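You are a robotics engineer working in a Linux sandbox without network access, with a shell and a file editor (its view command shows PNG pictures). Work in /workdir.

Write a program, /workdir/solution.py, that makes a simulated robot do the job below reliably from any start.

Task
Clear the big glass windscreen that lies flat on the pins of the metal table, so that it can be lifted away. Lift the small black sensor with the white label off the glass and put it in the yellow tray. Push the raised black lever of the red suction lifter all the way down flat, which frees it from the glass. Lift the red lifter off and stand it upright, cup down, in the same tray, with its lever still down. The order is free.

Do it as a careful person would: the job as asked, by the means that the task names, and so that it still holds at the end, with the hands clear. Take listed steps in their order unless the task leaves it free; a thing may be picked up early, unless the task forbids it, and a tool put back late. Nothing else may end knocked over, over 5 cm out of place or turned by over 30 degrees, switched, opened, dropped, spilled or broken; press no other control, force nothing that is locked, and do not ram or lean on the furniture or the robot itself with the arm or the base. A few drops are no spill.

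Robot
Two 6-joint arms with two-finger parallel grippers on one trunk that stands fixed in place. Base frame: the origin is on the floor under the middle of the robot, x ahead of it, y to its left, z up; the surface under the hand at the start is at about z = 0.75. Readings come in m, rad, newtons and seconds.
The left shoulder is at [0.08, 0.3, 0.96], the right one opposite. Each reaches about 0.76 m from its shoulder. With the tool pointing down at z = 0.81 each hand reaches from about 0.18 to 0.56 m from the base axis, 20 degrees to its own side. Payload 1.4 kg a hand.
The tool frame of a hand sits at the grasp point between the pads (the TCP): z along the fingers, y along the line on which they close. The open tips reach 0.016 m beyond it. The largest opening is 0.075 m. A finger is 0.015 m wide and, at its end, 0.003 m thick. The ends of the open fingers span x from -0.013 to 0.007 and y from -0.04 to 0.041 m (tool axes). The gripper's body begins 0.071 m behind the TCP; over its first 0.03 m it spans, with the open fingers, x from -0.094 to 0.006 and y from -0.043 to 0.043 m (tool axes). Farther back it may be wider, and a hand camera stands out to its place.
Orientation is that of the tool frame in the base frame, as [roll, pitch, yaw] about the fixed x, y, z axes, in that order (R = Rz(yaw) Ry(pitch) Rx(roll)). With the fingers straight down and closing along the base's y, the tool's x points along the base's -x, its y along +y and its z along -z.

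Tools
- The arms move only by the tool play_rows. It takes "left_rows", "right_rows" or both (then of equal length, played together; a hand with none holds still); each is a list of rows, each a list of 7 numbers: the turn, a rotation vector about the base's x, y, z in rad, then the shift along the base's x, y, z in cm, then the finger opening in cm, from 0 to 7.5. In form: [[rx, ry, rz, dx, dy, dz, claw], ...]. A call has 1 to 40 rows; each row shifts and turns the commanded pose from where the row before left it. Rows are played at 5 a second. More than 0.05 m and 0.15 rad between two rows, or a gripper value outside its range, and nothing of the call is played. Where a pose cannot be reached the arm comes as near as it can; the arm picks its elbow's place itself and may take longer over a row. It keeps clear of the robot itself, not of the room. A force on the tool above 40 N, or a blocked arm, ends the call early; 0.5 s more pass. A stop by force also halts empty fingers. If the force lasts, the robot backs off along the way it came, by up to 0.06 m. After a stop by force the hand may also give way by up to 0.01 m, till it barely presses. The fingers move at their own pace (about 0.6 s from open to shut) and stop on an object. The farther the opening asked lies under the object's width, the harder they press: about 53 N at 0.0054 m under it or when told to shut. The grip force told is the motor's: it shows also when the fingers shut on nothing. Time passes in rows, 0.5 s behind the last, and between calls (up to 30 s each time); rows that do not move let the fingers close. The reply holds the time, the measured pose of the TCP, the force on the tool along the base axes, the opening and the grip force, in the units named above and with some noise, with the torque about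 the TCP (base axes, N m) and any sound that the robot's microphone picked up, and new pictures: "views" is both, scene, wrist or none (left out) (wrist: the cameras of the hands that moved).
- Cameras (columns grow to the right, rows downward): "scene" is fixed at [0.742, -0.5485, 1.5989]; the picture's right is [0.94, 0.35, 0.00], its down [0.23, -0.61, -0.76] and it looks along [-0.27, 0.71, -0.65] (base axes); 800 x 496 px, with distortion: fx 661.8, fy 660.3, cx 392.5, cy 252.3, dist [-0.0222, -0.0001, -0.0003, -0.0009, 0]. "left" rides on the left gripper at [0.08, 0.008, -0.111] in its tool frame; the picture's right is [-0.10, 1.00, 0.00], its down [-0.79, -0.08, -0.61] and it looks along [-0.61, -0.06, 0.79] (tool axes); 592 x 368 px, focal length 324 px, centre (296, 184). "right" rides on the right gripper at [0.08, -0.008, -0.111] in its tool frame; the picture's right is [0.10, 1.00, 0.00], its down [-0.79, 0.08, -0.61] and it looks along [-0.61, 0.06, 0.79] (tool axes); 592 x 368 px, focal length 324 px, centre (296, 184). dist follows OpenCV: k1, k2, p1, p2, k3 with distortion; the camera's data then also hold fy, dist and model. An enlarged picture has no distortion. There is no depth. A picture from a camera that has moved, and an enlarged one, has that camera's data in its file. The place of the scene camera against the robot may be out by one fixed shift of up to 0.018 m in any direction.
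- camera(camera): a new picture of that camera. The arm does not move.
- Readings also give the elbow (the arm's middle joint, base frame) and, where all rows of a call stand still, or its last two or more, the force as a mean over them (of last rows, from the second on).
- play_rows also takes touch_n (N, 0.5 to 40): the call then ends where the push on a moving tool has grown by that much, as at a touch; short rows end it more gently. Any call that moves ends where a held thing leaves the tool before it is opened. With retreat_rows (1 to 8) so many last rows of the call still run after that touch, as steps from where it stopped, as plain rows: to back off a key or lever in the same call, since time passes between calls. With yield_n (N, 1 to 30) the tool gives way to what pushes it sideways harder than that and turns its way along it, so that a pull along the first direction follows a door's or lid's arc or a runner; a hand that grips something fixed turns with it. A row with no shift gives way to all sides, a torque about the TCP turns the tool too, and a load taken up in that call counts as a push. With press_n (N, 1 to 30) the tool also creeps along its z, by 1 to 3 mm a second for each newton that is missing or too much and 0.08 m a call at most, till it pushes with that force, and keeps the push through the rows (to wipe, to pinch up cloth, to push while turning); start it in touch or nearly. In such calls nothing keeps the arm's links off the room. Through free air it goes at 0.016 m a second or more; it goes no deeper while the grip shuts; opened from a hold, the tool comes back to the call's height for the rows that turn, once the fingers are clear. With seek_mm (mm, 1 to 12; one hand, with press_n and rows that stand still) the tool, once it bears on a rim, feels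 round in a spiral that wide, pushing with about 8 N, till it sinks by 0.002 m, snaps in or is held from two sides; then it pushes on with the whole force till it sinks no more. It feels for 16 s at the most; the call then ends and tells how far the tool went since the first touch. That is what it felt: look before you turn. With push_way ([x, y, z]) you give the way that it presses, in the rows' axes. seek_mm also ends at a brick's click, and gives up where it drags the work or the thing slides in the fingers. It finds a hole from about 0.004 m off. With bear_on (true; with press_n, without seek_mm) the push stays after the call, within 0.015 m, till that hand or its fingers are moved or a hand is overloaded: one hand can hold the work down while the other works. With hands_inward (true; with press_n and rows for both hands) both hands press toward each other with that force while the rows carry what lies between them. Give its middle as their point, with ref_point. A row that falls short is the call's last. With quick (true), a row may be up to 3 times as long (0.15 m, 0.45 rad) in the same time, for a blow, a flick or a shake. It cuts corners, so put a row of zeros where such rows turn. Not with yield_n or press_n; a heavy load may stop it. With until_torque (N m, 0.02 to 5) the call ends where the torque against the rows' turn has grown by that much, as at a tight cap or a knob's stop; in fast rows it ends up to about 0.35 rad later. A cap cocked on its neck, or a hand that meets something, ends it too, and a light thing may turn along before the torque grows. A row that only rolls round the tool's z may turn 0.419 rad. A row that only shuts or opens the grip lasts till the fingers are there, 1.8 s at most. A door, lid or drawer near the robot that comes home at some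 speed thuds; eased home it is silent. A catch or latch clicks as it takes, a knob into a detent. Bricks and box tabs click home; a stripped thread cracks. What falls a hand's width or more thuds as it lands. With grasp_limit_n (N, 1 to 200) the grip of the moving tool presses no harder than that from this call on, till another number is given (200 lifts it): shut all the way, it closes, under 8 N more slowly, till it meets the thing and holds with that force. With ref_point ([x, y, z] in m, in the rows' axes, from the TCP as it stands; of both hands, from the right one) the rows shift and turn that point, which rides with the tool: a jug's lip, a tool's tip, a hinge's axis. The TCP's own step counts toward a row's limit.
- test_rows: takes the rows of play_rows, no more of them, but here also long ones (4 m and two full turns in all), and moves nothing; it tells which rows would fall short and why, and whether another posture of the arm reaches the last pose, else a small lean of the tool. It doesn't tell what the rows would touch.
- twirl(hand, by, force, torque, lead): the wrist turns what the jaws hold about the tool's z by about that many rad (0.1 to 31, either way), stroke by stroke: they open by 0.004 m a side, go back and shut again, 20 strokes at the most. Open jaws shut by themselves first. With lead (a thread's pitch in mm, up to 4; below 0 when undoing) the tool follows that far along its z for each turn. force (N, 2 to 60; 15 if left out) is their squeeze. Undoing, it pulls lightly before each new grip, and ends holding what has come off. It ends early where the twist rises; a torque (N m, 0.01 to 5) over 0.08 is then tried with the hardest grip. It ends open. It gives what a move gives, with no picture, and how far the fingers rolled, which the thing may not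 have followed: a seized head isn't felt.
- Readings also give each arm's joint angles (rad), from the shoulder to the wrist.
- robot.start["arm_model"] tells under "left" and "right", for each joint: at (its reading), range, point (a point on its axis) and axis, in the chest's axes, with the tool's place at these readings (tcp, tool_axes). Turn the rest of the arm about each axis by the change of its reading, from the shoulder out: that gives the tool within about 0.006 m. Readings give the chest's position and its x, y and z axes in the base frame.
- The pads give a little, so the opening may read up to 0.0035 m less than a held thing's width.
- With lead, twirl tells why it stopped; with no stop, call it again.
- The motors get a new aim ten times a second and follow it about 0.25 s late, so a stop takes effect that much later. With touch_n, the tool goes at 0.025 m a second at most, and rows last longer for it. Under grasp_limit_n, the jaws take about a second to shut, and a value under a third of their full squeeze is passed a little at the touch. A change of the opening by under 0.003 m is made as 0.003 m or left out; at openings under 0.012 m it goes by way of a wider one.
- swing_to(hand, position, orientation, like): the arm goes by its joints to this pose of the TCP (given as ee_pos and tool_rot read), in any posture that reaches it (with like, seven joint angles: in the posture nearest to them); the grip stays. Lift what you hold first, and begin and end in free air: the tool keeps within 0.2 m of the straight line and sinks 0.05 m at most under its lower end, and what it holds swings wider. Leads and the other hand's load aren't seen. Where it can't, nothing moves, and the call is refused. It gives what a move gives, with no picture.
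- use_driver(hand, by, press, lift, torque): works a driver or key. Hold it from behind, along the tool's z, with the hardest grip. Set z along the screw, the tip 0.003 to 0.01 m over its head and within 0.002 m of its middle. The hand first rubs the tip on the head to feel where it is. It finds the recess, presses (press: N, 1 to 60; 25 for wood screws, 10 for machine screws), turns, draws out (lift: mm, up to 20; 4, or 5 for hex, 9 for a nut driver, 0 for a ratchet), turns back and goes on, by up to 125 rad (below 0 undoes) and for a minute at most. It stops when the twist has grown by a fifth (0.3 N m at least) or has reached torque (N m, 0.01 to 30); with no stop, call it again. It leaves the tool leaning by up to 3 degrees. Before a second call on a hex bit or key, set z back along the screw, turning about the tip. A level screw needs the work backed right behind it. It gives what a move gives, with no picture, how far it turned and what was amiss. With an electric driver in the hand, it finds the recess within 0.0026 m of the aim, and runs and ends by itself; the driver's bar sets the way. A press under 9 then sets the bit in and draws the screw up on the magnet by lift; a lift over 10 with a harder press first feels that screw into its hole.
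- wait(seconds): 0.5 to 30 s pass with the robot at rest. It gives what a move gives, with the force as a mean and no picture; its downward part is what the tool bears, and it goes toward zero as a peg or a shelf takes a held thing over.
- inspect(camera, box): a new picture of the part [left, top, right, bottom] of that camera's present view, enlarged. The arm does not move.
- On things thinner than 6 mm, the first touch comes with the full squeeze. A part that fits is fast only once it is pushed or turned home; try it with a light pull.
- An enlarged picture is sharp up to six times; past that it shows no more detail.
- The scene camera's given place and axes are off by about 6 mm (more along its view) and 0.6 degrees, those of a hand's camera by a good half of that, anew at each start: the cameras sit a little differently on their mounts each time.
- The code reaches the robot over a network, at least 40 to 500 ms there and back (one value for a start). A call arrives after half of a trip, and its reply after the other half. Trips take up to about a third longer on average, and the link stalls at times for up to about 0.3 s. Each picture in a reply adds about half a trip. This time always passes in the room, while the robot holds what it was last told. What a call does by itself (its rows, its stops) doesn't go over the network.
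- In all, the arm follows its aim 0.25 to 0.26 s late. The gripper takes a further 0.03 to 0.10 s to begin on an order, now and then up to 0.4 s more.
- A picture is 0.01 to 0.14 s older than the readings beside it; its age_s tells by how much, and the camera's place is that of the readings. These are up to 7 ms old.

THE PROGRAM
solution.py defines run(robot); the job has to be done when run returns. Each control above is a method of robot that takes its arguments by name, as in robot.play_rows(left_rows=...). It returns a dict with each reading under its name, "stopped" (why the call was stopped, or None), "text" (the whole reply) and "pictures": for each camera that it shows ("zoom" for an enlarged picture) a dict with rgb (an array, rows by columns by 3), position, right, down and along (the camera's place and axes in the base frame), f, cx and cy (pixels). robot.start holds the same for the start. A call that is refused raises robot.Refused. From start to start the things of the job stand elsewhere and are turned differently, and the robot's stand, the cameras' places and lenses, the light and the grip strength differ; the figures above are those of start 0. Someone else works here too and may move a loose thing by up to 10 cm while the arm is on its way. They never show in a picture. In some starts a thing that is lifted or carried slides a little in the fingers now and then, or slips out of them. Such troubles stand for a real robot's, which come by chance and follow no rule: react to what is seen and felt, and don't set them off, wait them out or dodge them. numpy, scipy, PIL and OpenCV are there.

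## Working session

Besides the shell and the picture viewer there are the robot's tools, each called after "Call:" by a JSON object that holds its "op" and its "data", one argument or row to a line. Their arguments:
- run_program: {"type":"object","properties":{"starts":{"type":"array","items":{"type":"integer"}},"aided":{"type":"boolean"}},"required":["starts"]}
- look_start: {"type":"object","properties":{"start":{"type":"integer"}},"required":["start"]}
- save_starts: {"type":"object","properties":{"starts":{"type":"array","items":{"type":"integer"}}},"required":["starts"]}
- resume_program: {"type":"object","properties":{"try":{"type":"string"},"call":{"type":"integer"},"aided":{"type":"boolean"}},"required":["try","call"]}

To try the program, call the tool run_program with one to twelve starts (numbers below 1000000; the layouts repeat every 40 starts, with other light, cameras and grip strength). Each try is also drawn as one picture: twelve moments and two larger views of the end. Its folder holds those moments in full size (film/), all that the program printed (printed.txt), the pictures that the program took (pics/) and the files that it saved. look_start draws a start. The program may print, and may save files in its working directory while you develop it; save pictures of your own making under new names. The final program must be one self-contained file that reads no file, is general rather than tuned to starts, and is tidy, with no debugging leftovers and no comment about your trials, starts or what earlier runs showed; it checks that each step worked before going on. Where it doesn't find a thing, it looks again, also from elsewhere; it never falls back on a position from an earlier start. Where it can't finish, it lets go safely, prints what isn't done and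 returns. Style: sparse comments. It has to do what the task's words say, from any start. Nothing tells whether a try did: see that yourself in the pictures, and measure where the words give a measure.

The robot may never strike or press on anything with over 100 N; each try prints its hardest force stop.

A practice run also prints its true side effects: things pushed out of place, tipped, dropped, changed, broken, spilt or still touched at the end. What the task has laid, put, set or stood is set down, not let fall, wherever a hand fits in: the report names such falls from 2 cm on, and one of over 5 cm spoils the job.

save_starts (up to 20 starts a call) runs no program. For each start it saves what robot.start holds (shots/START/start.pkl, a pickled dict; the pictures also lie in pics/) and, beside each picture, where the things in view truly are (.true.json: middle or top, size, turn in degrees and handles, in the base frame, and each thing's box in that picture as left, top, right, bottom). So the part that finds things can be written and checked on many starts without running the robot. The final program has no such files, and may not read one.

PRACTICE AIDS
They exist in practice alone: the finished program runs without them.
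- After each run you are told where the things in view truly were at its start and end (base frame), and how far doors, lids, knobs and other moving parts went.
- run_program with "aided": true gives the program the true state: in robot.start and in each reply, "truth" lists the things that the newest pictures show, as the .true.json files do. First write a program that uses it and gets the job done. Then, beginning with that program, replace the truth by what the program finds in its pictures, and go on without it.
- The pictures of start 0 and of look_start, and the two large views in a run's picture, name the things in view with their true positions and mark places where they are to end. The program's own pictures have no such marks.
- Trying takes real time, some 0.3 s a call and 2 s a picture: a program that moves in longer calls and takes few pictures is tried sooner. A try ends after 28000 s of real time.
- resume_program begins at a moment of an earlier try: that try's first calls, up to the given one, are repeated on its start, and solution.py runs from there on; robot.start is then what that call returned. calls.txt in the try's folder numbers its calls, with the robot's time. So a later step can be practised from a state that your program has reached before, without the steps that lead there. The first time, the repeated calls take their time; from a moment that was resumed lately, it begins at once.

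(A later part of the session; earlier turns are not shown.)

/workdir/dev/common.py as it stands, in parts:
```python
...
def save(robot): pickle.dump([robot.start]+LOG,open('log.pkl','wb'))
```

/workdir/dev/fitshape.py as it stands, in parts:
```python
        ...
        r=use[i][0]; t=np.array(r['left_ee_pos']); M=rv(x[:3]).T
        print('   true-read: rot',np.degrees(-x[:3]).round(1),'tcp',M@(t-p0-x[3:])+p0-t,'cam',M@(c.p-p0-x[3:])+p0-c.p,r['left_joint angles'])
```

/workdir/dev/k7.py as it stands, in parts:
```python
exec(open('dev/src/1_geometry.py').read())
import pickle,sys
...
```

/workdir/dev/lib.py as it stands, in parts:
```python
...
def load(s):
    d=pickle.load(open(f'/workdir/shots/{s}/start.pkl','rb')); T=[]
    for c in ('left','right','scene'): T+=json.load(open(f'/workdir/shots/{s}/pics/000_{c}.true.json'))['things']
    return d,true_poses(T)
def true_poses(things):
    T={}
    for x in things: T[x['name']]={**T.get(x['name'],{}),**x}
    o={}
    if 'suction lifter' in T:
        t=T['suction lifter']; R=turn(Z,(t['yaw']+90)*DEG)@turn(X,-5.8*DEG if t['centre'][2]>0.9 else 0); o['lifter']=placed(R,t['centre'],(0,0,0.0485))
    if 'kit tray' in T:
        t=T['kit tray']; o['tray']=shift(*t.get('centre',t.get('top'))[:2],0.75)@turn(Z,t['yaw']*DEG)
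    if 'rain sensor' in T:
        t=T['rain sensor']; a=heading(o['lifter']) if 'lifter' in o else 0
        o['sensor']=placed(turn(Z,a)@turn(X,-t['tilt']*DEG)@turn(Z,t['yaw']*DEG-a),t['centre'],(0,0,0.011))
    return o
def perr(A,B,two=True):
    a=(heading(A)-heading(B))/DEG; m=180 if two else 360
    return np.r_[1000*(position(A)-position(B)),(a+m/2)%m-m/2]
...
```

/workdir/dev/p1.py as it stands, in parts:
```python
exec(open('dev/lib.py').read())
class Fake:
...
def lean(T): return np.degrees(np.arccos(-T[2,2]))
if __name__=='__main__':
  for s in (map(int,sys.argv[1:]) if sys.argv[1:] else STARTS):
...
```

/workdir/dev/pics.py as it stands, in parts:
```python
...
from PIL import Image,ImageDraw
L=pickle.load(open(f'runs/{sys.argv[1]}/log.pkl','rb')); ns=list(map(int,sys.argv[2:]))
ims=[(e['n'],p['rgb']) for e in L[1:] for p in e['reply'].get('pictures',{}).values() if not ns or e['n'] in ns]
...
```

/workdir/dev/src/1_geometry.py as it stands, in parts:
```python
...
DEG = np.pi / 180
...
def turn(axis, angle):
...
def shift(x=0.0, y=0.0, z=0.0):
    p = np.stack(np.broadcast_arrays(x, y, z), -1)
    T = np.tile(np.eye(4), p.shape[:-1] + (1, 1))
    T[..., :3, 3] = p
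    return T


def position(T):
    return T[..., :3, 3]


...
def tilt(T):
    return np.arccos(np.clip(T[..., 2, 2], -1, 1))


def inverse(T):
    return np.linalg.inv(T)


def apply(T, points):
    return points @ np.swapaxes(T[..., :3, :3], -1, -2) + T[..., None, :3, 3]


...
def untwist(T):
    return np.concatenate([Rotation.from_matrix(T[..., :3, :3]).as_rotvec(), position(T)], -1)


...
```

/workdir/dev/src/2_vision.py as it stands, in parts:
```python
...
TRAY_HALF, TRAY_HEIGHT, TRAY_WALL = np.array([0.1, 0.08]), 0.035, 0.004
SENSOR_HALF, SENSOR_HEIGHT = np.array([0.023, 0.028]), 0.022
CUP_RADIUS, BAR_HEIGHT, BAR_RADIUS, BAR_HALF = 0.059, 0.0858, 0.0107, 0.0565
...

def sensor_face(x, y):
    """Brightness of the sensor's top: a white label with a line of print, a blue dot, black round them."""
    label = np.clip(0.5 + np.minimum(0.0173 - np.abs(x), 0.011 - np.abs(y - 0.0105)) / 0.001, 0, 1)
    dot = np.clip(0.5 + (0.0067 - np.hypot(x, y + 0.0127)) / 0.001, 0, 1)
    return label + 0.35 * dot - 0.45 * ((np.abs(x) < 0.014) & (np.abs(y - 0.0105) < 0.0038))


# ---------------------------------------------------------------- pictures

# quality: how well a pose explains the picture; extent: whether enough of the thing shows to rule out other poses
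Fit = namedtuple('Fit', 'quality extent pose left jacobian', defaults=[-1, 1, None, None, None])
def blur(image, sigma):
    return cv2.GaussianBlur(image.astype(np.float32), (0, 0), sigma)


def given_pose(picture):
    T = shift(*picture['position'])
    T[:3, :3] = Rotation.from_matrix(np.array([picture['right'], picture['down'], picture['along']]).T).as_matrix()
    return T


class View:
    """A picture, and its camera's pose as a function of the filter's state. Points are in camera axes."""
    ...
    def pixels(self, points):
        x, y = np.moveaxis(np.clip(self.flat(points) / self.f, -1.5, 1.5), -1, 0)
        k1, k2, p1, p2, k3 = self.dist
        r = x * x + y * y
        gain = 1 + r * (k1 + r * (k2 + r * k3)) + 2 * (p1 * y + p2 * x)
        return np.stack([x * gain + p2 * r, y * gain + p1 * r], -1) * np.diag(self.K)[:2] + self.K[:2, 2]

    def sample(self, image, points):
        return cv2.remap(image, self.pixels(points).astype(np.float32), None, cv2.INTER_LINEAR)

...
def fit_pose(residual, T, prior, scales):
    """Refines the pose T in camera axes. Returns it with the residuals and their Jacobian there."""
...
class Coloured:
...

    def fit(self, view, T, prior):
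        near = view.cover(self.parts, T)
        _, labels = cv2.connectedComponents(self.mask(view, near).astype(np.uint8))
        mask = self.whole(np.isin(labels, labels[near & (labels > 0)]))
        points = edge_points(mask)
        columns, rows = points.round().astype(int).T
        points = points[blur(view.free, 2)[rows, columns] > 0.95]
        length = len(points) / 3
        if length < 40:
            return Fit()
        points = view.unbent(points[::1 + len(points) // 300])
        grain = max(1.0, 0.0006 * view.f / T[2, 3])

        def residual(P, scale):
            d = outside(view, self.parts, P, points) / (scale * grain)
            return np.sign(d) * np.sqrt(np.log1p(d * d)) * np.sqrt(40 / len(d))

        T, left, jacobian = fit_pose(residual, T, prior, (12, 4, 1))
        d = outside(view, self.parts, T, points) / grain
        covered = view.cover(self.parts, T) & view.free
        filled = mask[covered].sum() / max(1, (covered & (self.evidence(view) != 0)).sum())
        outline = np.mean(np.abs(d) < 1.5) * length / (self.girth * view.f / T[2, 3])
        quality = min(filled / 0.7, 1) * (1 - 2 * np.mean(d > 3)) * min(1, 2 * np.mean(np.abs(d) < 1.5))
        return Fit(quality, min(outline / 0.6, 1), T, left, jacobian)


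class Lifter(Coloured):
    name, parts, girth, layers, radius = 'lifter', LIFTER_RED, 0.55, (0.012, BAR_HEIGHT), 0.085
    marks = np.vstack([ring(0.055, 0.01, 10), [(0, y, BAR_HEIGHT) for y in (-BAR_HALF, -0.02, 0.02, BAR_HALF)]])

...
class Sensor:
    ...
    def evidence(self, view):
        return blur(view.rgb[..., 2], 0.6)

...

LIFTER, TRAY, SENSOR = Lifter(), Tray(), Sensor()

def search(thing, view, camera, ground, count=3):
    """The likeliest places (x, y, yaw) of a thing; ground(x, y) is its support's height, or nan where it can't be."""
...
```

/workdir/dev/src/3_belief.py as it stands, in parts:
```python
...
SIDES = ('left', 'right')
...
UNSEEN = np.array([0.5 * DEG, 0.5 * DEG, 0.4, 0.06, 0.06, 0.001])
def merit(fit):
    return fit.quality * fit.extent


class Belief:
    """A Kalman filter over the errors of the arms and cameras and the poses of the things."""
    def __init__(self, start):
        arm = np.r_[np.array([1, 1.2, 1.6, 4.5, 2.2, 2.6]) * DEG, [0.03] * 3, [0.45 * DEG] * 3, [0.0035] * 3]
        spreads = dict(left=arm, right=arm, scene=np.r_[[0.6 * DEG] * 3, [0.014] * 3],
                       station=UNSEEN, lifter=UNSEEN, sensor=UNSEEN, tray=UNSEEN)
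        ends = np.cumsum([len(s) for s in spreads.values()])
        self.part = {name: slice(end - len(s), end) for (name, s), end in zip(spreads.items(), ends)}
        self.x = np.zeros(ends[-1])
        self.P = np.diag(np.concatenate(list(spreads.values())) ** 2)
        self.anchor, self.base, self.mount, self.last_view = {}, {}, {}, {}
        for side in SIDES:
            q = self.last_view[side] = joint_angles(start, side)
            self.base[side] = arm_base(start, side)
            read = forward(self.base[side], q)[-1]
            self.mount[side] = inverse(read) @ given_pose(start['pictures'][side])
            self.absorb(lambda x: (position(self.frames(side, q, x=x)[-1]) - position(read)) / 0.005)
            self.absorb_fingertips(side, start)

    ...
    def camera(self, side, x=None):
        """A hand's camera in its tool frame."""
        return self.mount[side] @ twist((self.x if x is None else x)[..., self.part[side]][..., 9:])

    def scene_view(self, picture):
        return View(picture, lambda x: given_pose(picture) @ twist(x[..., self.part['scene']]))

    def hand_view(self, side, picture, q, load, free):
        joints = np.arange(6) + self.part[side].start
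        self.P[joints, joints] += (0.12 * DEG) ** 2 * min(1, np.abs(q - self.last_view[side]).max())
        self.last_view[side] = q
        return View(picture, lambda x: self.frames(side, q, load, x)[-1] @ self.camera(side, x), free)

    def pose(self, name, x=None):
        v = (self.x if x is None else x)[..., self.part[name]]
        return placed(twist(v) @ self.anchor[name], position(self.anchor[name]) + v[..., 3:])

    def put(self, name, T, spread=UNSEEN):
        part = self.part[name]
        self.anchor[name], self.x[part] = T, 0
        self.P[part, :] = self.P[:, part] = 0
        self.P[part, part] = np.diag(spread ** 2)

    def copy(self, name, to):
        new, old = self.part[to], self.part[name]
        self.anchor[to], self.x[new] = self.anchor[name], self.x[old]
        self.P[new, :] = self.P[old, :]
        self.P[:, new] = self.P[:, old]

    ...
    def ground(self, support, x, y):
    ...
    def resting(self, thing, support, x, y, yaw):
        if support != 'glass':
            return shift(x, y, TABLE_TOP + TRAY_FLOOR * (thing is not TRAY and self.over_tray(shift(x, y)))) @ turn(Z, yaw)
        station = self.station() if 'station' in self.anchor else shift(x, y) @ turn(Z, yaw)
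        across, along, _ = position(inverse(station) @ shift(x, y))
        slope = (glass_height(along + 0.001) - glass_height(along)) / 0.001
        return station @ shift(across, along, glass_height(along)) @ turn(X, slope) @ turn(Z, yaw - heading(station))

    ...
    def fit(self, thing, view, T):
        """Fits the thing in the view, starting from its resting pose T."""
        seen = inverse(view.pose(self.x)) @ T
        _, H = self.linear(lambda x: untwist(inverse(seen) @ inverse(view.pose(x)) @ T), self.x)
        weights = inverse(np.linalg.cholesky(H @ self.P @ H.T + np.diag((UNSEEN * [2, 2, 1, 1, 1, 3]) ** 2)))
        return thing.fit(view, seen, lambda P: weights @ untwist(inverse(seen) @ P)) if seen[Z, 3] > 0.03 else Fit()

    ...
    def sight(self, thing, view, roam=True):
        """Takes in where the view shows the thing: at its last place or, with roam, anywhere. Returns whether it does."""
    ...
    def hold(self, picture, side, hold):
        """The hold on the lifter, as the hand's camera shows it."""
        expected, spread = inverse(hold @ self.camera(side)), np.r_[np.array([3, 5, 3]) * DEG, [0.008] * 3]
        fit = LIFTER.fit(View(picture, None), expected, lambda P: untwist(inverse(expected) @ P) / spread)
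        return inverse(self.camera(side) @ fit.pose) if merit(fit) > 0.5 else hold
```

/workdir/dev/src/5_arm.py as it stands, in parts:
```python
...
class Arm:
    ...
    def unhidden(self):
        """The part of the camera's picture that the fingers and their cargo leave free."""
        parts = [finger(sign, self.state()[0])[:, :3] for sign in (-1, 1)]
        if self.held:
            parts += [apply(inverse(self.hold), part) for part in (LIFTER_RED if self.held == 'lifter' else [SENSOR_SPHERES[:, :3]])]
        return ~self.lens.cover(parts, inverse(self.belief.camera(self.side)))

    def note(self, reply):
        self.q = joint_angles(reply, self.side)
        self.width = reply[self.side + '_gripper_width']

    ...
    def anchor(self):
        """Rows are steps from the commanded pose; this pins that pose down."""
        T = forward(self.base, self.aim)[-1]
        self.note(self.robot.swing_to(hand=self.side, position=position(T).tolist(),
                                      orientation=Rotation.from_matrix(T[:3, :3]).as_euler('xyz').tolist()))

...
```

```bash
cd /workdir; cat > dev/sdata.py <<'E'
exec(open('dev/lib.py').read())
class Fake:
    def __init__(s,d): s.start=d
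def replay(run):
    """yields (n, belief, view, truth poses, arm)"""
    L=pickle.load(open(run+'/log.pkl','rb')); TT={}; b=Belief(L[0]); arms={s:Arm(Fake(L[0]),s,b) for s in SIDES}
    def take(r):
        for t in r.get('truth') or []: TT[t['name']]={**TT.get(t['name'],{}),**t}
    take(L[0])
    for e in L[1:]:
        r=e['reply']; take(r)
        if 'left_joint angles' in r:
            for a in arms.values(): a.note(r)
        for cam,p in r.get('pictures',{}).items():
            if 'centre' not in TT.get('suction lifter',{}): continue
            T=true_poses([t for t in TT.values()])
            if 'station' not in b.anchor: b.put('station',T['lifter'],UNSEEN*0.01)
            for n in T: b.put(n,T[n],np.array([.01,.01,.01,.001,.001,.001]))
            a=arms.get(cam)
            if a:
                st=e['arms'][cam]; a.load,a.held,a.hold=st['load'],st['held'],st['hold']; a.claw=a.width
                v=b.hand_view(cam,p,a.q,a.load,a.unhidden())
            else: v=b.scene_view(p)
            held=[x['held'] for x in e['arms'].values()]
            for th in (LIFTER,TRAY):
                if th.name in T and th.name not in held: b.sight(th,v,roam=False)
            yield e['n'],b,v,T,a,held,[t['name'] for t in r.get('truth') or []]
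if __name__=='__main__':
    out=[]
    for run in sys.argv[1:]:
        for n,b,v,T,a,held,names in replay(run):
            if 'rain sensor' not in names or 'sensor' in held or tilt(T['sensor'])>0.3: continue
            cam=v.pose(b.x); p=v.pixels(apply(inverse(cam)@T['sensor'],SENSOR.marks)).mean(0)
            if not (20<p[0]<v.rgb.shape[1]-20 and 20<p[1]<v.rgb.shape[0]-20): continue
            fits=[b.fit(SENSOR,v,shift(dx,dy)@T['sensor']) for dx,dy in ((0,0),(.008,0),(-.008,0),(0,.008),(0,-.008))]
            f=max(fits,key=merit)
            if f.pose is None: continue
            if f.quality>0.3: b.put('sensor',T['sensor'],np.array([.01,.01,.01,.001,.001,.001])); b.sight(SENSOR,v,roam=False)
            out.append(dict(run=run[5:],n=n,rgb=v.rgb,K=v.K,f=v.f,dist=v.dist,free=np.array(v.free),pose=f.pose,q=f.quality,cam=cam,T=T))
    pickle.dump(out,open('/tmp/sens.pkl','wb')); print(len(out))
E
python3 dev/sdata.py runs/016_start1 runs/016_start3 runs/016_start6 runs/016_start9 runs/015_start5 runs/018_start41
cat > dev/sview.py <<'E'
exec(open('dev/lib.py').read())
from PIL import ImageDraw
D=pickle.load(open('/tmp/sens.pkl','rb'))
def mk(d):
    v=View(dict(rgb=d['rgb'],f=d['f'],cx=0,cy=0),None,d['free']); v.K,v.dist=d['K'],d['dist']; return v
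if __name__=='__main__':
    x,y=np.meshgrid(np.arange(-66,66)*0.0006,np.arange(-66,66)*0.0006); P=np.dstack([x,-y,0*x+SENSOR_HEIGHT])
    M=Image.new('RGB',(132*12,132*((len(D)+11)//12)))
    for i,d in enumerate(D):
        v=mk(d); im=v.sample(v.rgb,apply(d['pose'],P)); fr=v.sample(d['free'].astype(np.float32),apply(d['pose'],P))
        im[(fr>0.2)&(fr<0.8)]=(255,0,0)
        a=Image.fromarray(im); ImageDraw.Draw(a).text((2,2),'%d %.2f'%(i,d['q']),fill=(0,255,0),font_size=14); M.paste(a,(132*(i%12),132*(i//12)))
    M.save('/tmp/p.png')
E
python3 dev/sview.py
```

```text
77
```

View /tmp/p.png

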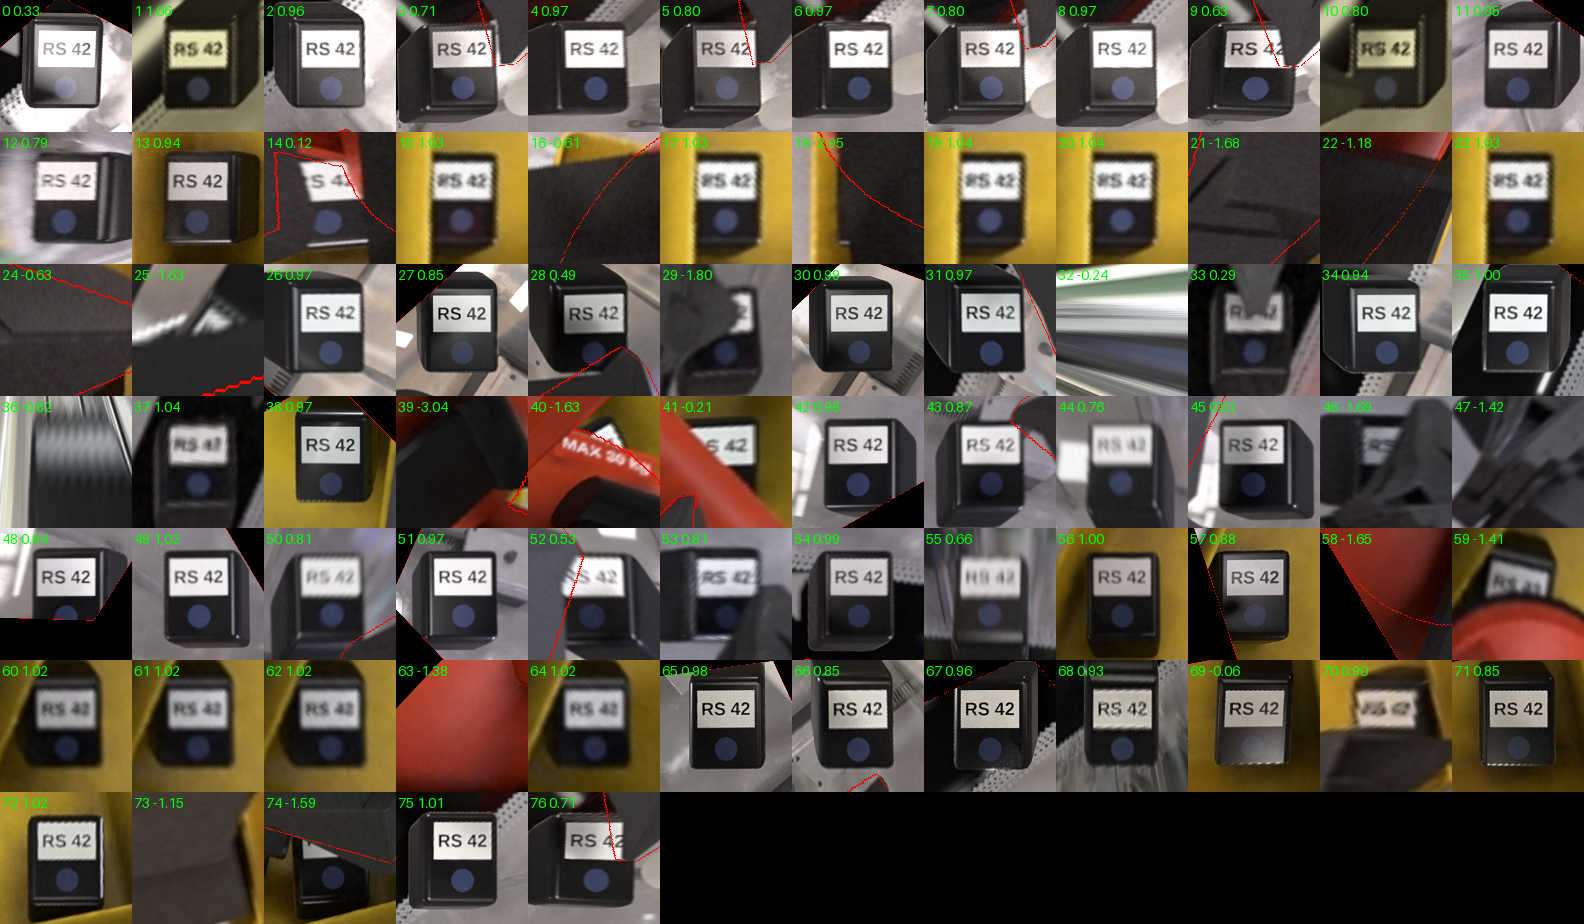

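```bash
cd /workdir; cat > dev/s2.py <<'E'
exec(open('dev/sview.py').read().split("if __name__")[0])
# mean face from sharp views
x,y=np.meshgrid(np.arange(-56,57)*0.0005,np.arange(-66,67)*0.0005); P=np.dstack([x,y,0*x+SENSOR_HEIGHT])
acc=[]
for i in (2,4,6,11,13,26,30,31,34,35,38,42,45,49,51,54,56,65,67,72,75):
    d=D[i]; v=mk(d); im=v.sample(v.rgb,apply(d['pose'],P)).astype(float); w=np.percentile(im[(abs(x)<.016)&(abs(y-.0105)<.01)],80,axis=0); acc.append(im/w)
m=np.median(acc,0); np.save('/tmp/face.npy',m)
Image.fromarray(np.clip(m[::-1]*230,0,255).astype(np.uint8)).resize((113*6,133*6),Image.BICUBIC).save('/tmp/p.png')
np.set_printoptions(precision=2)
print('dot',m[np.hypot(x,y+.0127)<.005].mean(0),'black',m[(abs(x)>.01)&(abs(x)<.017)&(abs(y+.0127)<.008)].mean(0))
print('text cols',m[abs(y[:,0]-.0105)<.003].mean(0)[::2,2]); print('text rows',m[:,abs(x[0])<.014].mean(1)[::2,2])
E
python3 dev/s2.py
```

```text
dot [0.25 0.28 0.41] black [0.13 0.13 0.13]
text cols [0.17 0.17 0.17 0.16 0.15 0.14 0.15 0.14 0.18 0.17 0.3  0.81 1.   0.99 0.53 0.44 0.77 0.78 0.61 0.49 0.82 0.96 0.67 0.64 0.78 0.77 0.61 0.7  0.97 0.99 0.99 0.91 0.75 0.73 0.63 0.37 0.79 0.95 0.75
 0.68 0.73 0.63 0.84 1.   1.01 0.87 0.3  0.17 0.29 0.53 0.45 0.31 0.58 0.57 0.56 0.57 0.57]
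text rows [0.49 0.43 0.36 0.3  0.27 0.21 0.22 0.22 0.23 0.14 0.14 0.13 0.14 0.16 0.2  0.23 0.24 0.25 0.26 0.27 0.27 0.27 0.26 0.25 0.24 0.23 0.2  0.15 0.14 0.14 0.14 0.13 0.38 0.95 0.99 0.98 0.98 0.99 0.99
 0.99 0.81 0.73 0.73 0.72 0.75 0.81 0.69 0.76 0.99 0.99 0.99 0.99 0.99 0.99 0.93 0.37 0.15 0.16 0.16 0.18 0.17 0.17 0.21 0.21 0.2  0.21 0.22]
```

View /tmp/p.png

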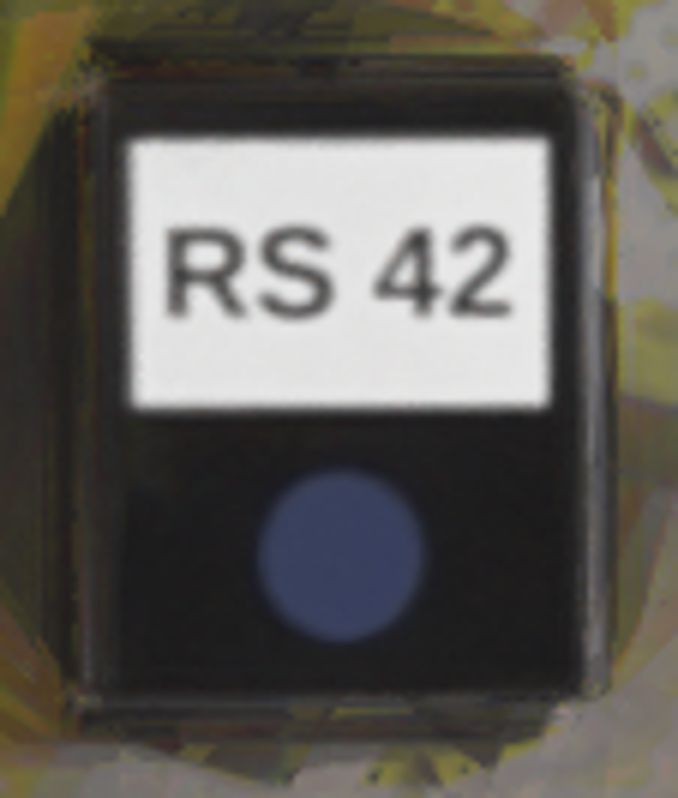

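```bash
cd /workdir; python3 - <<'E'
import re
p='dev/src/1_geometry.py'; s=open(p).read()
a=s.index('def sensor_face')
s=s[:a]+'''def sensor_face(x, y):
    """Brightness of the sensor's top: a white label with two words of print, a blue dot, black round them."""
    def patch(middle, half):
        return np.clip(0.5 + np.minimum(half[X] - np.abs(x - middle), half[Y] - np.abs(y - 0.0105)) / 0.001, 0, 1)

    dot = np.clip(0.5 + (0.007 - np.hypot(x, y + 0.013)) / 0.001, 0, 1)
    words = patch(-0.0075, (0.007, 0.0038)) + patch(0.0087, (0.0057, 0.0038))
    return patch(0, (0.0174, 0.0112)) - 0.4 * words + 0.32 * dot
'''
open(p,'w').write(s)
p='dev/src/2_vision.py'; s=open(p).read()
a=s.index('    def fit(self, view, T, prior):\n        x, y = np.meshgrid(np.arange(-27'); b=s.index('LIFTER, TRAY, SENSOR =')
s=s[:a]+'''    def fit(self, view, T, prior):
        x, y = np.meshgrid(np.arange(-27, 28) * 0.001, np.arange(-32, 33) * 0.001)
        points, face = np.dstack([x, y, np.full_like(x, SENSOR_HEIGHT)]), sensor_face(x, y)
        top = (np.abs(x) < 0.0205) & (np.abs(y) < 0.0255)
        pixel = 1000 * T[2, 3] / view.f
        image, free = blur(view.rgb[..., 2], max(0.5, 0.4 / pixel)), blur(view.free, 2)

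        def detail(values, shown, sigma):
            """Without the slow changes that glare makes, and scaled to unit variance."""
            fine, coarse = (blur(values * shown, s) / (blur(shown, s) + 1e-6) for s in (sigma, sigma + GLARE))
            values = (fine - coarse)[shown].astype(float)
            return (values - values.mean()) / (values.std() + 1e-3)

        def compared(P, shown, sigma):
            seen = view.sample(image, apply(P, points))
            return detail(seen, shown, sigma) - detail(blur(face, 0.7 * pixel), shown, sigma)

        for sigma in (3, 1):
            shown = top & (view.sample(free, apply(T, points)) > 0.95)
            if shown.sum() < 0.5 * top.sum():
                return Fit()
            weight = 10 / np.sqrt(top.sum()) * min(3, 2 / pixel)
            T, left, jacobian = fit_pose(lambda P, scale: weight * compared(P, shown, scale), T, prior, [sigma])
        likeness = 1 - np.mean(compared(T, shown, 1.5) ** 2) / 2
        return Fit((likeness - 0.8) / 0.17, min(1, 1.2 * shown.sum() / top.sum()), T, left, jacobian)


GLARE=6
'''+s[b:]
open(p,'w').write(s)
E
cat > dev/s3.py <<'E'
exec(open('dev/sview.py').read().split("if __name__")[0])
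import os
if not os.path.exists('/tmp/cands.pkl'):
    C=[]
    d0,_=load(0); b=Belief(d0)
    items=[(d,mk(d),d['cam'],d['T'],d['pose'] if d['q']>-0.1 else None) for d in D]
    for s in STARTS:
        d,T=load(s); p=d['pictures']['scene']; v=View(p,None); items.append((dict(rgb=v.rgb,f=v.f,K=v.K,dist=v.dist,free=np.array(v.free)),v,given_pose(p),T,None))
    for d,v,cam,T,pose in items:
        if 'sensor' not in T: continue
        b.put('station',T['lifter'] if T['lifter'][2,3]>0.9 else T0); T0=b.anchor['station']
        R=[b.resting(SENSOR,sup,*c) for sup in ('glass','table') for c in search(SENSOR,v,cam,lambda x,y:b.ground(sup,x,y),3)]
        C.append((d,cam,T['sensor'],R))
    pickle.dump(C,open('/tmp/cands.pkl','wb'))
C=pickle.load(open('/tmp/cands.pkl','rb'))
def fit(v,cam,T):
    seen=inverse(cam)@T
    if seen[2,3]<0.03: return Fit()
    return SENSOR.fit(v,seen,lambda P: untwist(inverse(seen)@P)/np.array([2*DEG,2*DEG,.4,.06,.06,.008]))
for GLARE in map(float,sys.argv[1:]):
    tr,fa=[],[]
    for i,(d,cam,S,R) in enumerate(C):
        v=mk(d); best=-9
        for T in R:
            f=fit(v,cam,T)
            if f.pose is None: continue
            W=cam@f.pose; e=perr(W,S,False); ps=v.pixels(np.array([position(f.pose),position(inverse(cam)@S)]))
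            ok=np.linalg.norm(ps[0]-ps[1])*f.pose[2,3]/v.f<0.045 and abs(e[3])<20
            if ok: best=max(best,merit(f))
            else: fa.append((round(merit(f),2),i))
        tr.append((round(best,2),i))
    print(GLARE,'true',[(float(a),i) for a,i in sorted(tr) if -9<a<0.8],'none',[i for a,i in tr if a==-9]); print('  false',[(float(a),i) for a,i in sorted(fa)[::-1][:10]])
E
time python3 dev/s3.py 4 8 30
```

```text
4.0 true [(-0.27, 22), (-0.05, 69), (0.3, 33), (0.4, 28), (0.51, 41), (0.51, 45), (0.53, 52), (0.65, 9), (0.65, 55), (0.71, 3), (0.72, 76), (0.76, 44), (0.78, 99), (0.79, 10), (0.79, 12)] none [0, 14, 16, 18, 21, 24, 25, 29, 32, 36, 39, 40, 46, 47, 58, 59, 63, 65, 73, 74]
  false [(0.89, 72), (0.88, 108), (0.88, 70), (0.88, 56), (0.88, 17), (0.87, 15), (0.86, 87), (0.86, 68), (0.86, 37), (0.86, 35)]
8.0 true [(-0.27, 22), (-0.05, 69), (0.3, 33), (0.4, 28), (0.51, 41), (0.51, 45), (0.53, 52), (0.65, 9), (0.65, 55), (0.71, 3), (0.72, 76), (0.76, 44), (0.78, 99), (0.79, 10), (0.79, 12)] none [0, 14, 16, 18, 21, 24, 25, 29, 32, 36, 39, 40, 46, 47, 58, 59, 63, 65, 73, 74]
  false [(0.89, 72), (0.88, 108), (0.88, 70), (0.88, 56), (0.88, 17), (0.87, 15), (0.86, 87), (0.86, 68), (0.86, 37), (0.86, 35)]
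30.0 true [(-0.27, 22), (-0.05, 69), (0.3, 33), (0.4, 28), (0.51, 41), (0.51, 45), (0.53, 52), (0.65, 9), (0.65, 55), (0.71, 3), (0.72, 76), (0.76, 44), (0.78, 99), (0.79, 10), (0.79, 12)] none [0, 14, 16, 18, 21, 24, 25, 29, 32, 36, 39, 40, 46, 47, 58, 59, 63, 65, 73, 74]
  false [(0.89, 72), (0.88, 108), (0.88, 70), (0.88, 56), (0.88, 17), (0.87, 15), (0.86, 87), (0.86, 68), (0.86, 37), (0.86, 35)]Traceback (most recent call last):
  File "<stdin>", line 3, in <module>
ValueError: substring not found

real	4m7.965s
user	6m1.598s
sys	0m0.843s
```

```bash
cd /workdir; python3 - <<'E'
p='dev/src/2_vision.py'; s=open(p).read()
a=s.index('def sensor_face'); b=s.index('# ---------------------------------------------------------------- pictures')
s=s[:a]+'''def sensor_face(x, y):
    """Brightness of the sensor's top: a white label with two words of print, a blue dot, black round them."""
    def patch(middle, half):
        return np.clip(0.5 + np.minimum(half[X] - np.abs(x - middle), half[Y] - np.abs(y - 0.0105)) / 0.001, 0, 1)

    dot = np.clip(0.5 + (0.007 - np.hypot(x, y + 0.013)) / 0.001, 0, 1)
    words = patch(-0.0075, (0.007, 0.0038)) + patch(0.0087, (0.0057, 0.0038))
    return patch(0, (0.0174, 0.0112)) - 0.4 * words + 0.32 * dot


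'''+s[b:]
a=s.index('    def fit(self, view, T, prior):\n        x, y = np.meshgrid(np.arange(-27'); b=s.index('LIFTER, TRAY, SENSOR =')
s=s[:a]+'''    def fit(self, view, T, prior):
        x, y = np.meshgrid(np.arange(-27, 28) * 0.001, np.arange(-32, 33) * 0.001)
        points, face = np.dstack([x, y, np.full_like(x, SENSOR_HEIGHT)]), sensor_face(x, y)
        top = (np.abs(x) < 0.0205) & (np.abs(y) < 0.0255)
        pixel = 1000 * T[2, 3] / view.f
        image, free = blur(view.rgb.max(2), max(0.5, 0.4 / pixel)), blur(view.free, 2)

        def detail(values, shown, sigma):
            """Without the slow changes that glare makes, and scaled to unit variance."""
            fine, coarse = (blur(values * shown, s) / (blur(shown, s) + 1e-6) for s in (sigma, sigma + GLARE))
            values = (fine - coarse)[shown].astype(float)
            return (values - values.mean()) / (values.std() + 1e-3)

        for sigma in (3, 1.2):
            shown = top & (view.sample(free, apply(T, points)) > 0.95)
            if shown.sum() < 0.5 * top.sum():
                return Fit()
            expected, weight = detail(blur(face, 0.7 * pixel), shown, sigma), 10 / np.sqrt(top.sum()) * min(3, 2 / pixel)
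            T, left, jacobian = fit_pose(lambda P, scale: weight * (detail(view.sample(image, apply(P, points)), shown, scale) - expected), T, prior, [sigma])
        likeness = 1 - np.mean((left / weight) ** 2) / 2
        return Fit(likeness, min(1, 1.2 * shown.sum() / top.sum()), T, left, jacobian)


GLARE=6
'''+s[b:]
s=s.replace("return blur(view.rgb[..., 2], 0.6)","return blur(view.rgb.max(2), 0.6)")
open(p,'w').write(s)
E
rm /tmp/cands.pkl; sed -i 's/if -9<a<0.8\]/if -9<a<0.93]/; s/best=max(best,merit(f))/best=max(best,f.quality)/; s/round(merit(f),2)/round(f.quality,2)/' dev/s3.py; export OMP_NUM_THREADS=1; time python3 dev/s3.py 3 6
```

```text
3.0 true [(0.85, 33), (0.87, 99), (0.89, 96), (0.9, 15), (0.9, 19), (0.9, 20), (0.9, 23), (0.92, 45), (0.92, 55), (0.92, 80), (0.92, 84), (0.92, 109)] none [0, 2, 14, 16, 17, 18, 21, 22, 24, 25, 29, 32, 36, 39, 40, 41, 46, 47, 58, 59, 63, 65, 73, 74]
  false [(0.96, 83), (0.95, 114), (0.95, 106), (0.95, 87), (0.95, 67), (0.95, 65), (0.95, 37), (0.94, 108), (0.94, 75), (0.94, 50)]
6.0 true [(0.84, 33), (0.9, 96), (0.9, 99), (0.91, 15), (0.91, 19), (0.91, 20), (0.91, 23), (0.91, 45)] none [0, 2, 14, 16, 17, 18, 21, 22, 24, 25, 29, 32, 36, 39, 40, 41, 46, 47, 58, 59, 63, 65, 73, 74]
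  false [(0.96, 67), (0.96, 65), (0.95, 114), (0.95, 106), (0.95, 87), (0.95, 83), (0.95, 37), (0.95, 35), (0.94, 108), (0.94, 94)]
real	3m50.927s
user	3m49.347s
sys	0m0.693s
```

```bash
cd /workdir; cat > dev/s4.py <<'E'
exec(open('dev/s3.py').read().split("for GLARE")[0])
x,y=np.meshgrid(np.arange(-66,66)*0.0006,np.arange(-66,66)*0.0006); P=np.dstack([x,-y,0*x+SENSOR_HEIGHT]); out=[]
for i in map(int,sys.argv[1:]):
    d,cam,S,R=C[i]; v=mk(d)
    F=sorted([f for f in (fit(v,cam,T) for T in R) if f.pose is not None],key=lambda f:-f.quality)[:3]
    out+=[(i,f,v,perr(cam@f.pose,S,False)) for f in F]
M=Image.new('RGB',(132*12,132*((len(out)+11)//12)))
for k,(i,f,v,e) in enumerate(out):
    a=Image.fromarray(v.sample(v.rgb,apply(f.pose,P))); ImageDraw.Draw(a).text((2,2),'%d %.2f\n\n\n\n\n\n%s'%(i,f.quality,e.round().astype(int)),fill=(0,255,0),font_size=13); M.paste(a,(132*(k%12),132*(k//12)))
M.save('/tmp/p.png')
E
export OMP_NUM_THREADS=1; python3 dev/s4.py 67 65 114 106 87 83 37 35 0 2 17 44 96 99 45 69
```

```text
(no output)
```

View /tmp/p.png

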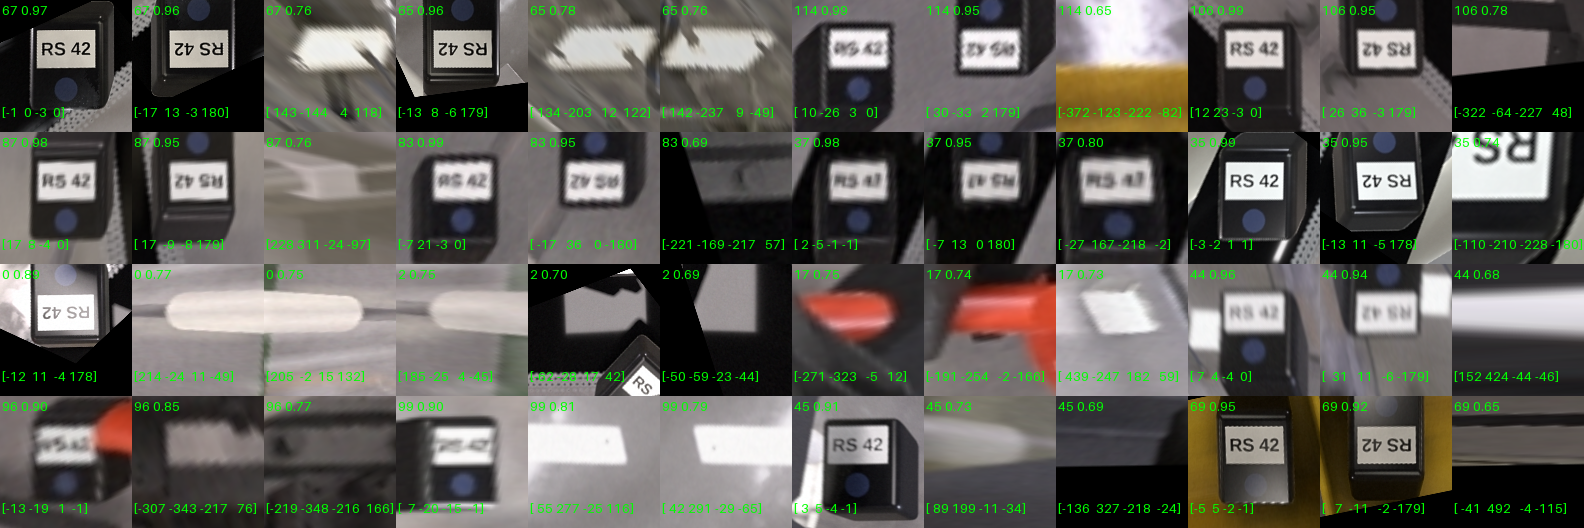

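```bash
cd /workdir; python3 - <<'E'
p='dev/src/2_vision.py'; s=open(p).read()
a=s.index('def sensor_face'); b=s.index('# ---------------------------------------------------------------- pictures')
s=s[:a]+'''def sensor_face(x, y):
    """Brightness of the sensor's top: a white label with two words of print, a blue dot, black round them."""
    def patch(middle, half):
        return np.clip(0.5 + np.minimum(half[X] - np.abs(x - middle), half[Y] - np.abs(y - LABEL_Y)) / 0.001, 0, 1)

    dot = np.clip(0.5 + (0.007 - np.hypot(x, y - DOT_Y)) / 0.001, 0, 1)
    words = patch(-0.0075, (0.007, 0.0038)) + patch(0.0087, (0.0057, 0.0038))
    return patch(0, (0.0174, 0.0112)) - 0.4 * words + 0.32 * dot


'''+s[b:]
s=s.replace("SENSOR_HALF, SENSOR_HEIGHT = np.array([0.023, 0.028]), 0.022","SENSOR_HALF, SENSOR_HEIGHT, LABEL_Y, DOT_Y = np.array([0.023, 0.028]), 0.022, 0.0105, -0.013")
a=s.index('    def fit(self, view, T, prior):\n        x, y = np.meshgrid(np.arange(-27'); b=s.index('LIFTER, TRAY, SENSOR =')
s=s[:a]+'''    def fit(self, view, T, prior):
        x, y = np.meshgrid(np.arange(-27, 28) * 0.001, np.arange(-32, 33) * 0.001)
        points, pixel = np.dstack([x, y, np.full_like(x, SENSOR_HEIGHT)]), 1000 * T[2, 3] / view.f
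        face, top = blur(sensor_face(x, y), 0.7 * pixel), (np.abs(x) < 0.0205) & (np.abs(y) < 0.0255)
        image, free = blur(view.rgb.mean(2), max(0.5, 0.4 / pixel)), blur(view.free, 2)
        weight = 10 / np.sqrt(top.sum()) * min(3, 2 / pixel)

        def detail(values, sigma):
            """Without the slow changes that glare makes, and scaled to unit variance."""
            fine, coarse = (blur(values * shown, s) / (blur(shown, s) + 1e-6) for s in (sigma, sigma + 6))
            values = (fine - coarse)[shown].astype(float)
            return (values - values.mean()) / (values.std() + 1e-3)

        def residual(P, sigma):
            return weight * (detail(view.sample(image, apply(P, points)), sigma) - expected)

        for sigma in (3, 1.2):
            shown = top & (view.sample(free, apply(T, points)) > 0.95)
            if shown.sum() < 0.5 * top.sum():
                return Fit()
            expected = detail(face, sigma)
            T, left, jacobian = fit_pose(residual, T, prior, [sigma])
        likeness = 1 - np.mean((left / weight) ** 2) / 2
        rgb, from_dot = view.sample(view.rgb, apply(T, points)).astype(float), np.hypot(x, y - DOT_Y)
        blueness = rgb @ [-0.5, -0.5, 1] / (np.percentile(rgb[..., 2], 90) + 1)
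        dot = blueness[from_dot < 0.005].mean() - blueness[(from_dot > 0.009) & (from_dot < 0.011)].mean()
        DOTS.append(dot)
        return Fit(likeness, min(1, 1.2 * shown.sum() / top.sum()), T, left, jacobian)


DOTS=[]
'''+s[b:]
s=s.replace("return blur(view.rgb.max(2), 0.6)","return blur(view.rgb[..., 2], 0.6)")
open(p,'w').write(s)
s=open('dev/s3.py').read()
s=s[:s.index('for GLARE')]+'''for GLARE in [0]*(len(sys.argv)<2):
    tr,fa=[],[]
    for i,(d,cam,S,R) in enumerate(C):
        v=mk(d); best=(-9,0)
        for T in R[:2]+R[3:4]+[R[0]@shift(y=2*LABEL_Y)@turn(Z,np.pi)] if R else []:
            f=fit(v,cam,T)
            if f.pose is None: continue
            W=cam@f.pose; e=perr(W,S,False); ps=v.pixels(np.array([position(f.pose),position(inverse(cam)@S)]))
            ok=np.linalg.norm(ps[0]-ps[1])*f.pose[2,3]/v.f<0.045 and abs(e[3])<20
            if ok: best=max(best,(f.quality,DOTS[-1]))
            else: fa.append((f.quality,DOTS[-1],i))
        tr.append((*best,i))
    F=lambda L:' '.join('%.2f/%.2f#%d'%x for x in L)
    print('true',F([x for x in sorted(tr) if x[0]>-9 and (x[0]<0.93 or x[1]<0.08)]),'none',[x[2] for x in tr if x[0]==-9])
    print('false',F([x for x in sorted(fa)[::-1] if x[0]>0.75 and x[1]>0.02]))
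'''
open('dev/s3.py','w').write(s)
E
rm /tmp/cands.pkl; export OMP_NUM_THREADS=1; time python3 dev/s3.py
```

```text
true 0.83/0.19#33 0.88/0.09#0 0.92/0.12#55 0.93/0.07#80 0.95/0.07#81 0.95/0.06#69 none [2, 14, 16, 18, 21, 22, 24, 25, 29, 32, 36, 39, 40, 41, 45, 46, 47, 58, 59, 63, 70, 71, 73, 74, 99]
false 0.92/0.04#71 0.90/0.03#84 0.90/0.03#84 0.89/0.04#70 0.76/0.02#61 0.76/0.02#62
real	2m42.638s
user	2m41.185s
sys	0m0.700s
```

```bash
cd /workdir; cat > /tmp/h.py <<'E'
exec(open('dev/sdata.py').read().split("if __name__")[0])
ims=[]
for run in sys.argv[1:]:
    for n,b,v,T,a,held,names in replay(run):
        if 'sensor' in held:
            im=v.rgb.copy()
            if a:
                c=apply(inverse(a.hold@b.camera(a.side)),SENSOR_BOX[0]); cv2.polylines(im,[cv2.convexHull(v.pixels(c).astype(np.int32))],True,(0,255,0),1)
            ims.append(Image.fromarray(im).resize((592,368)))
M=Image.new('RGB',(592*2,368*((len(ims)+1)//2)))
for i,a in enumerate(ims): M.paste(a,(592*(i%2),368*(i//2)))
M.save('/tmp/p.png')
E
python3 /tmp/h.py runs/016_start3 runs/016_start6 runs/016_start9 runs/015_start5
```

```text
(no output)
```

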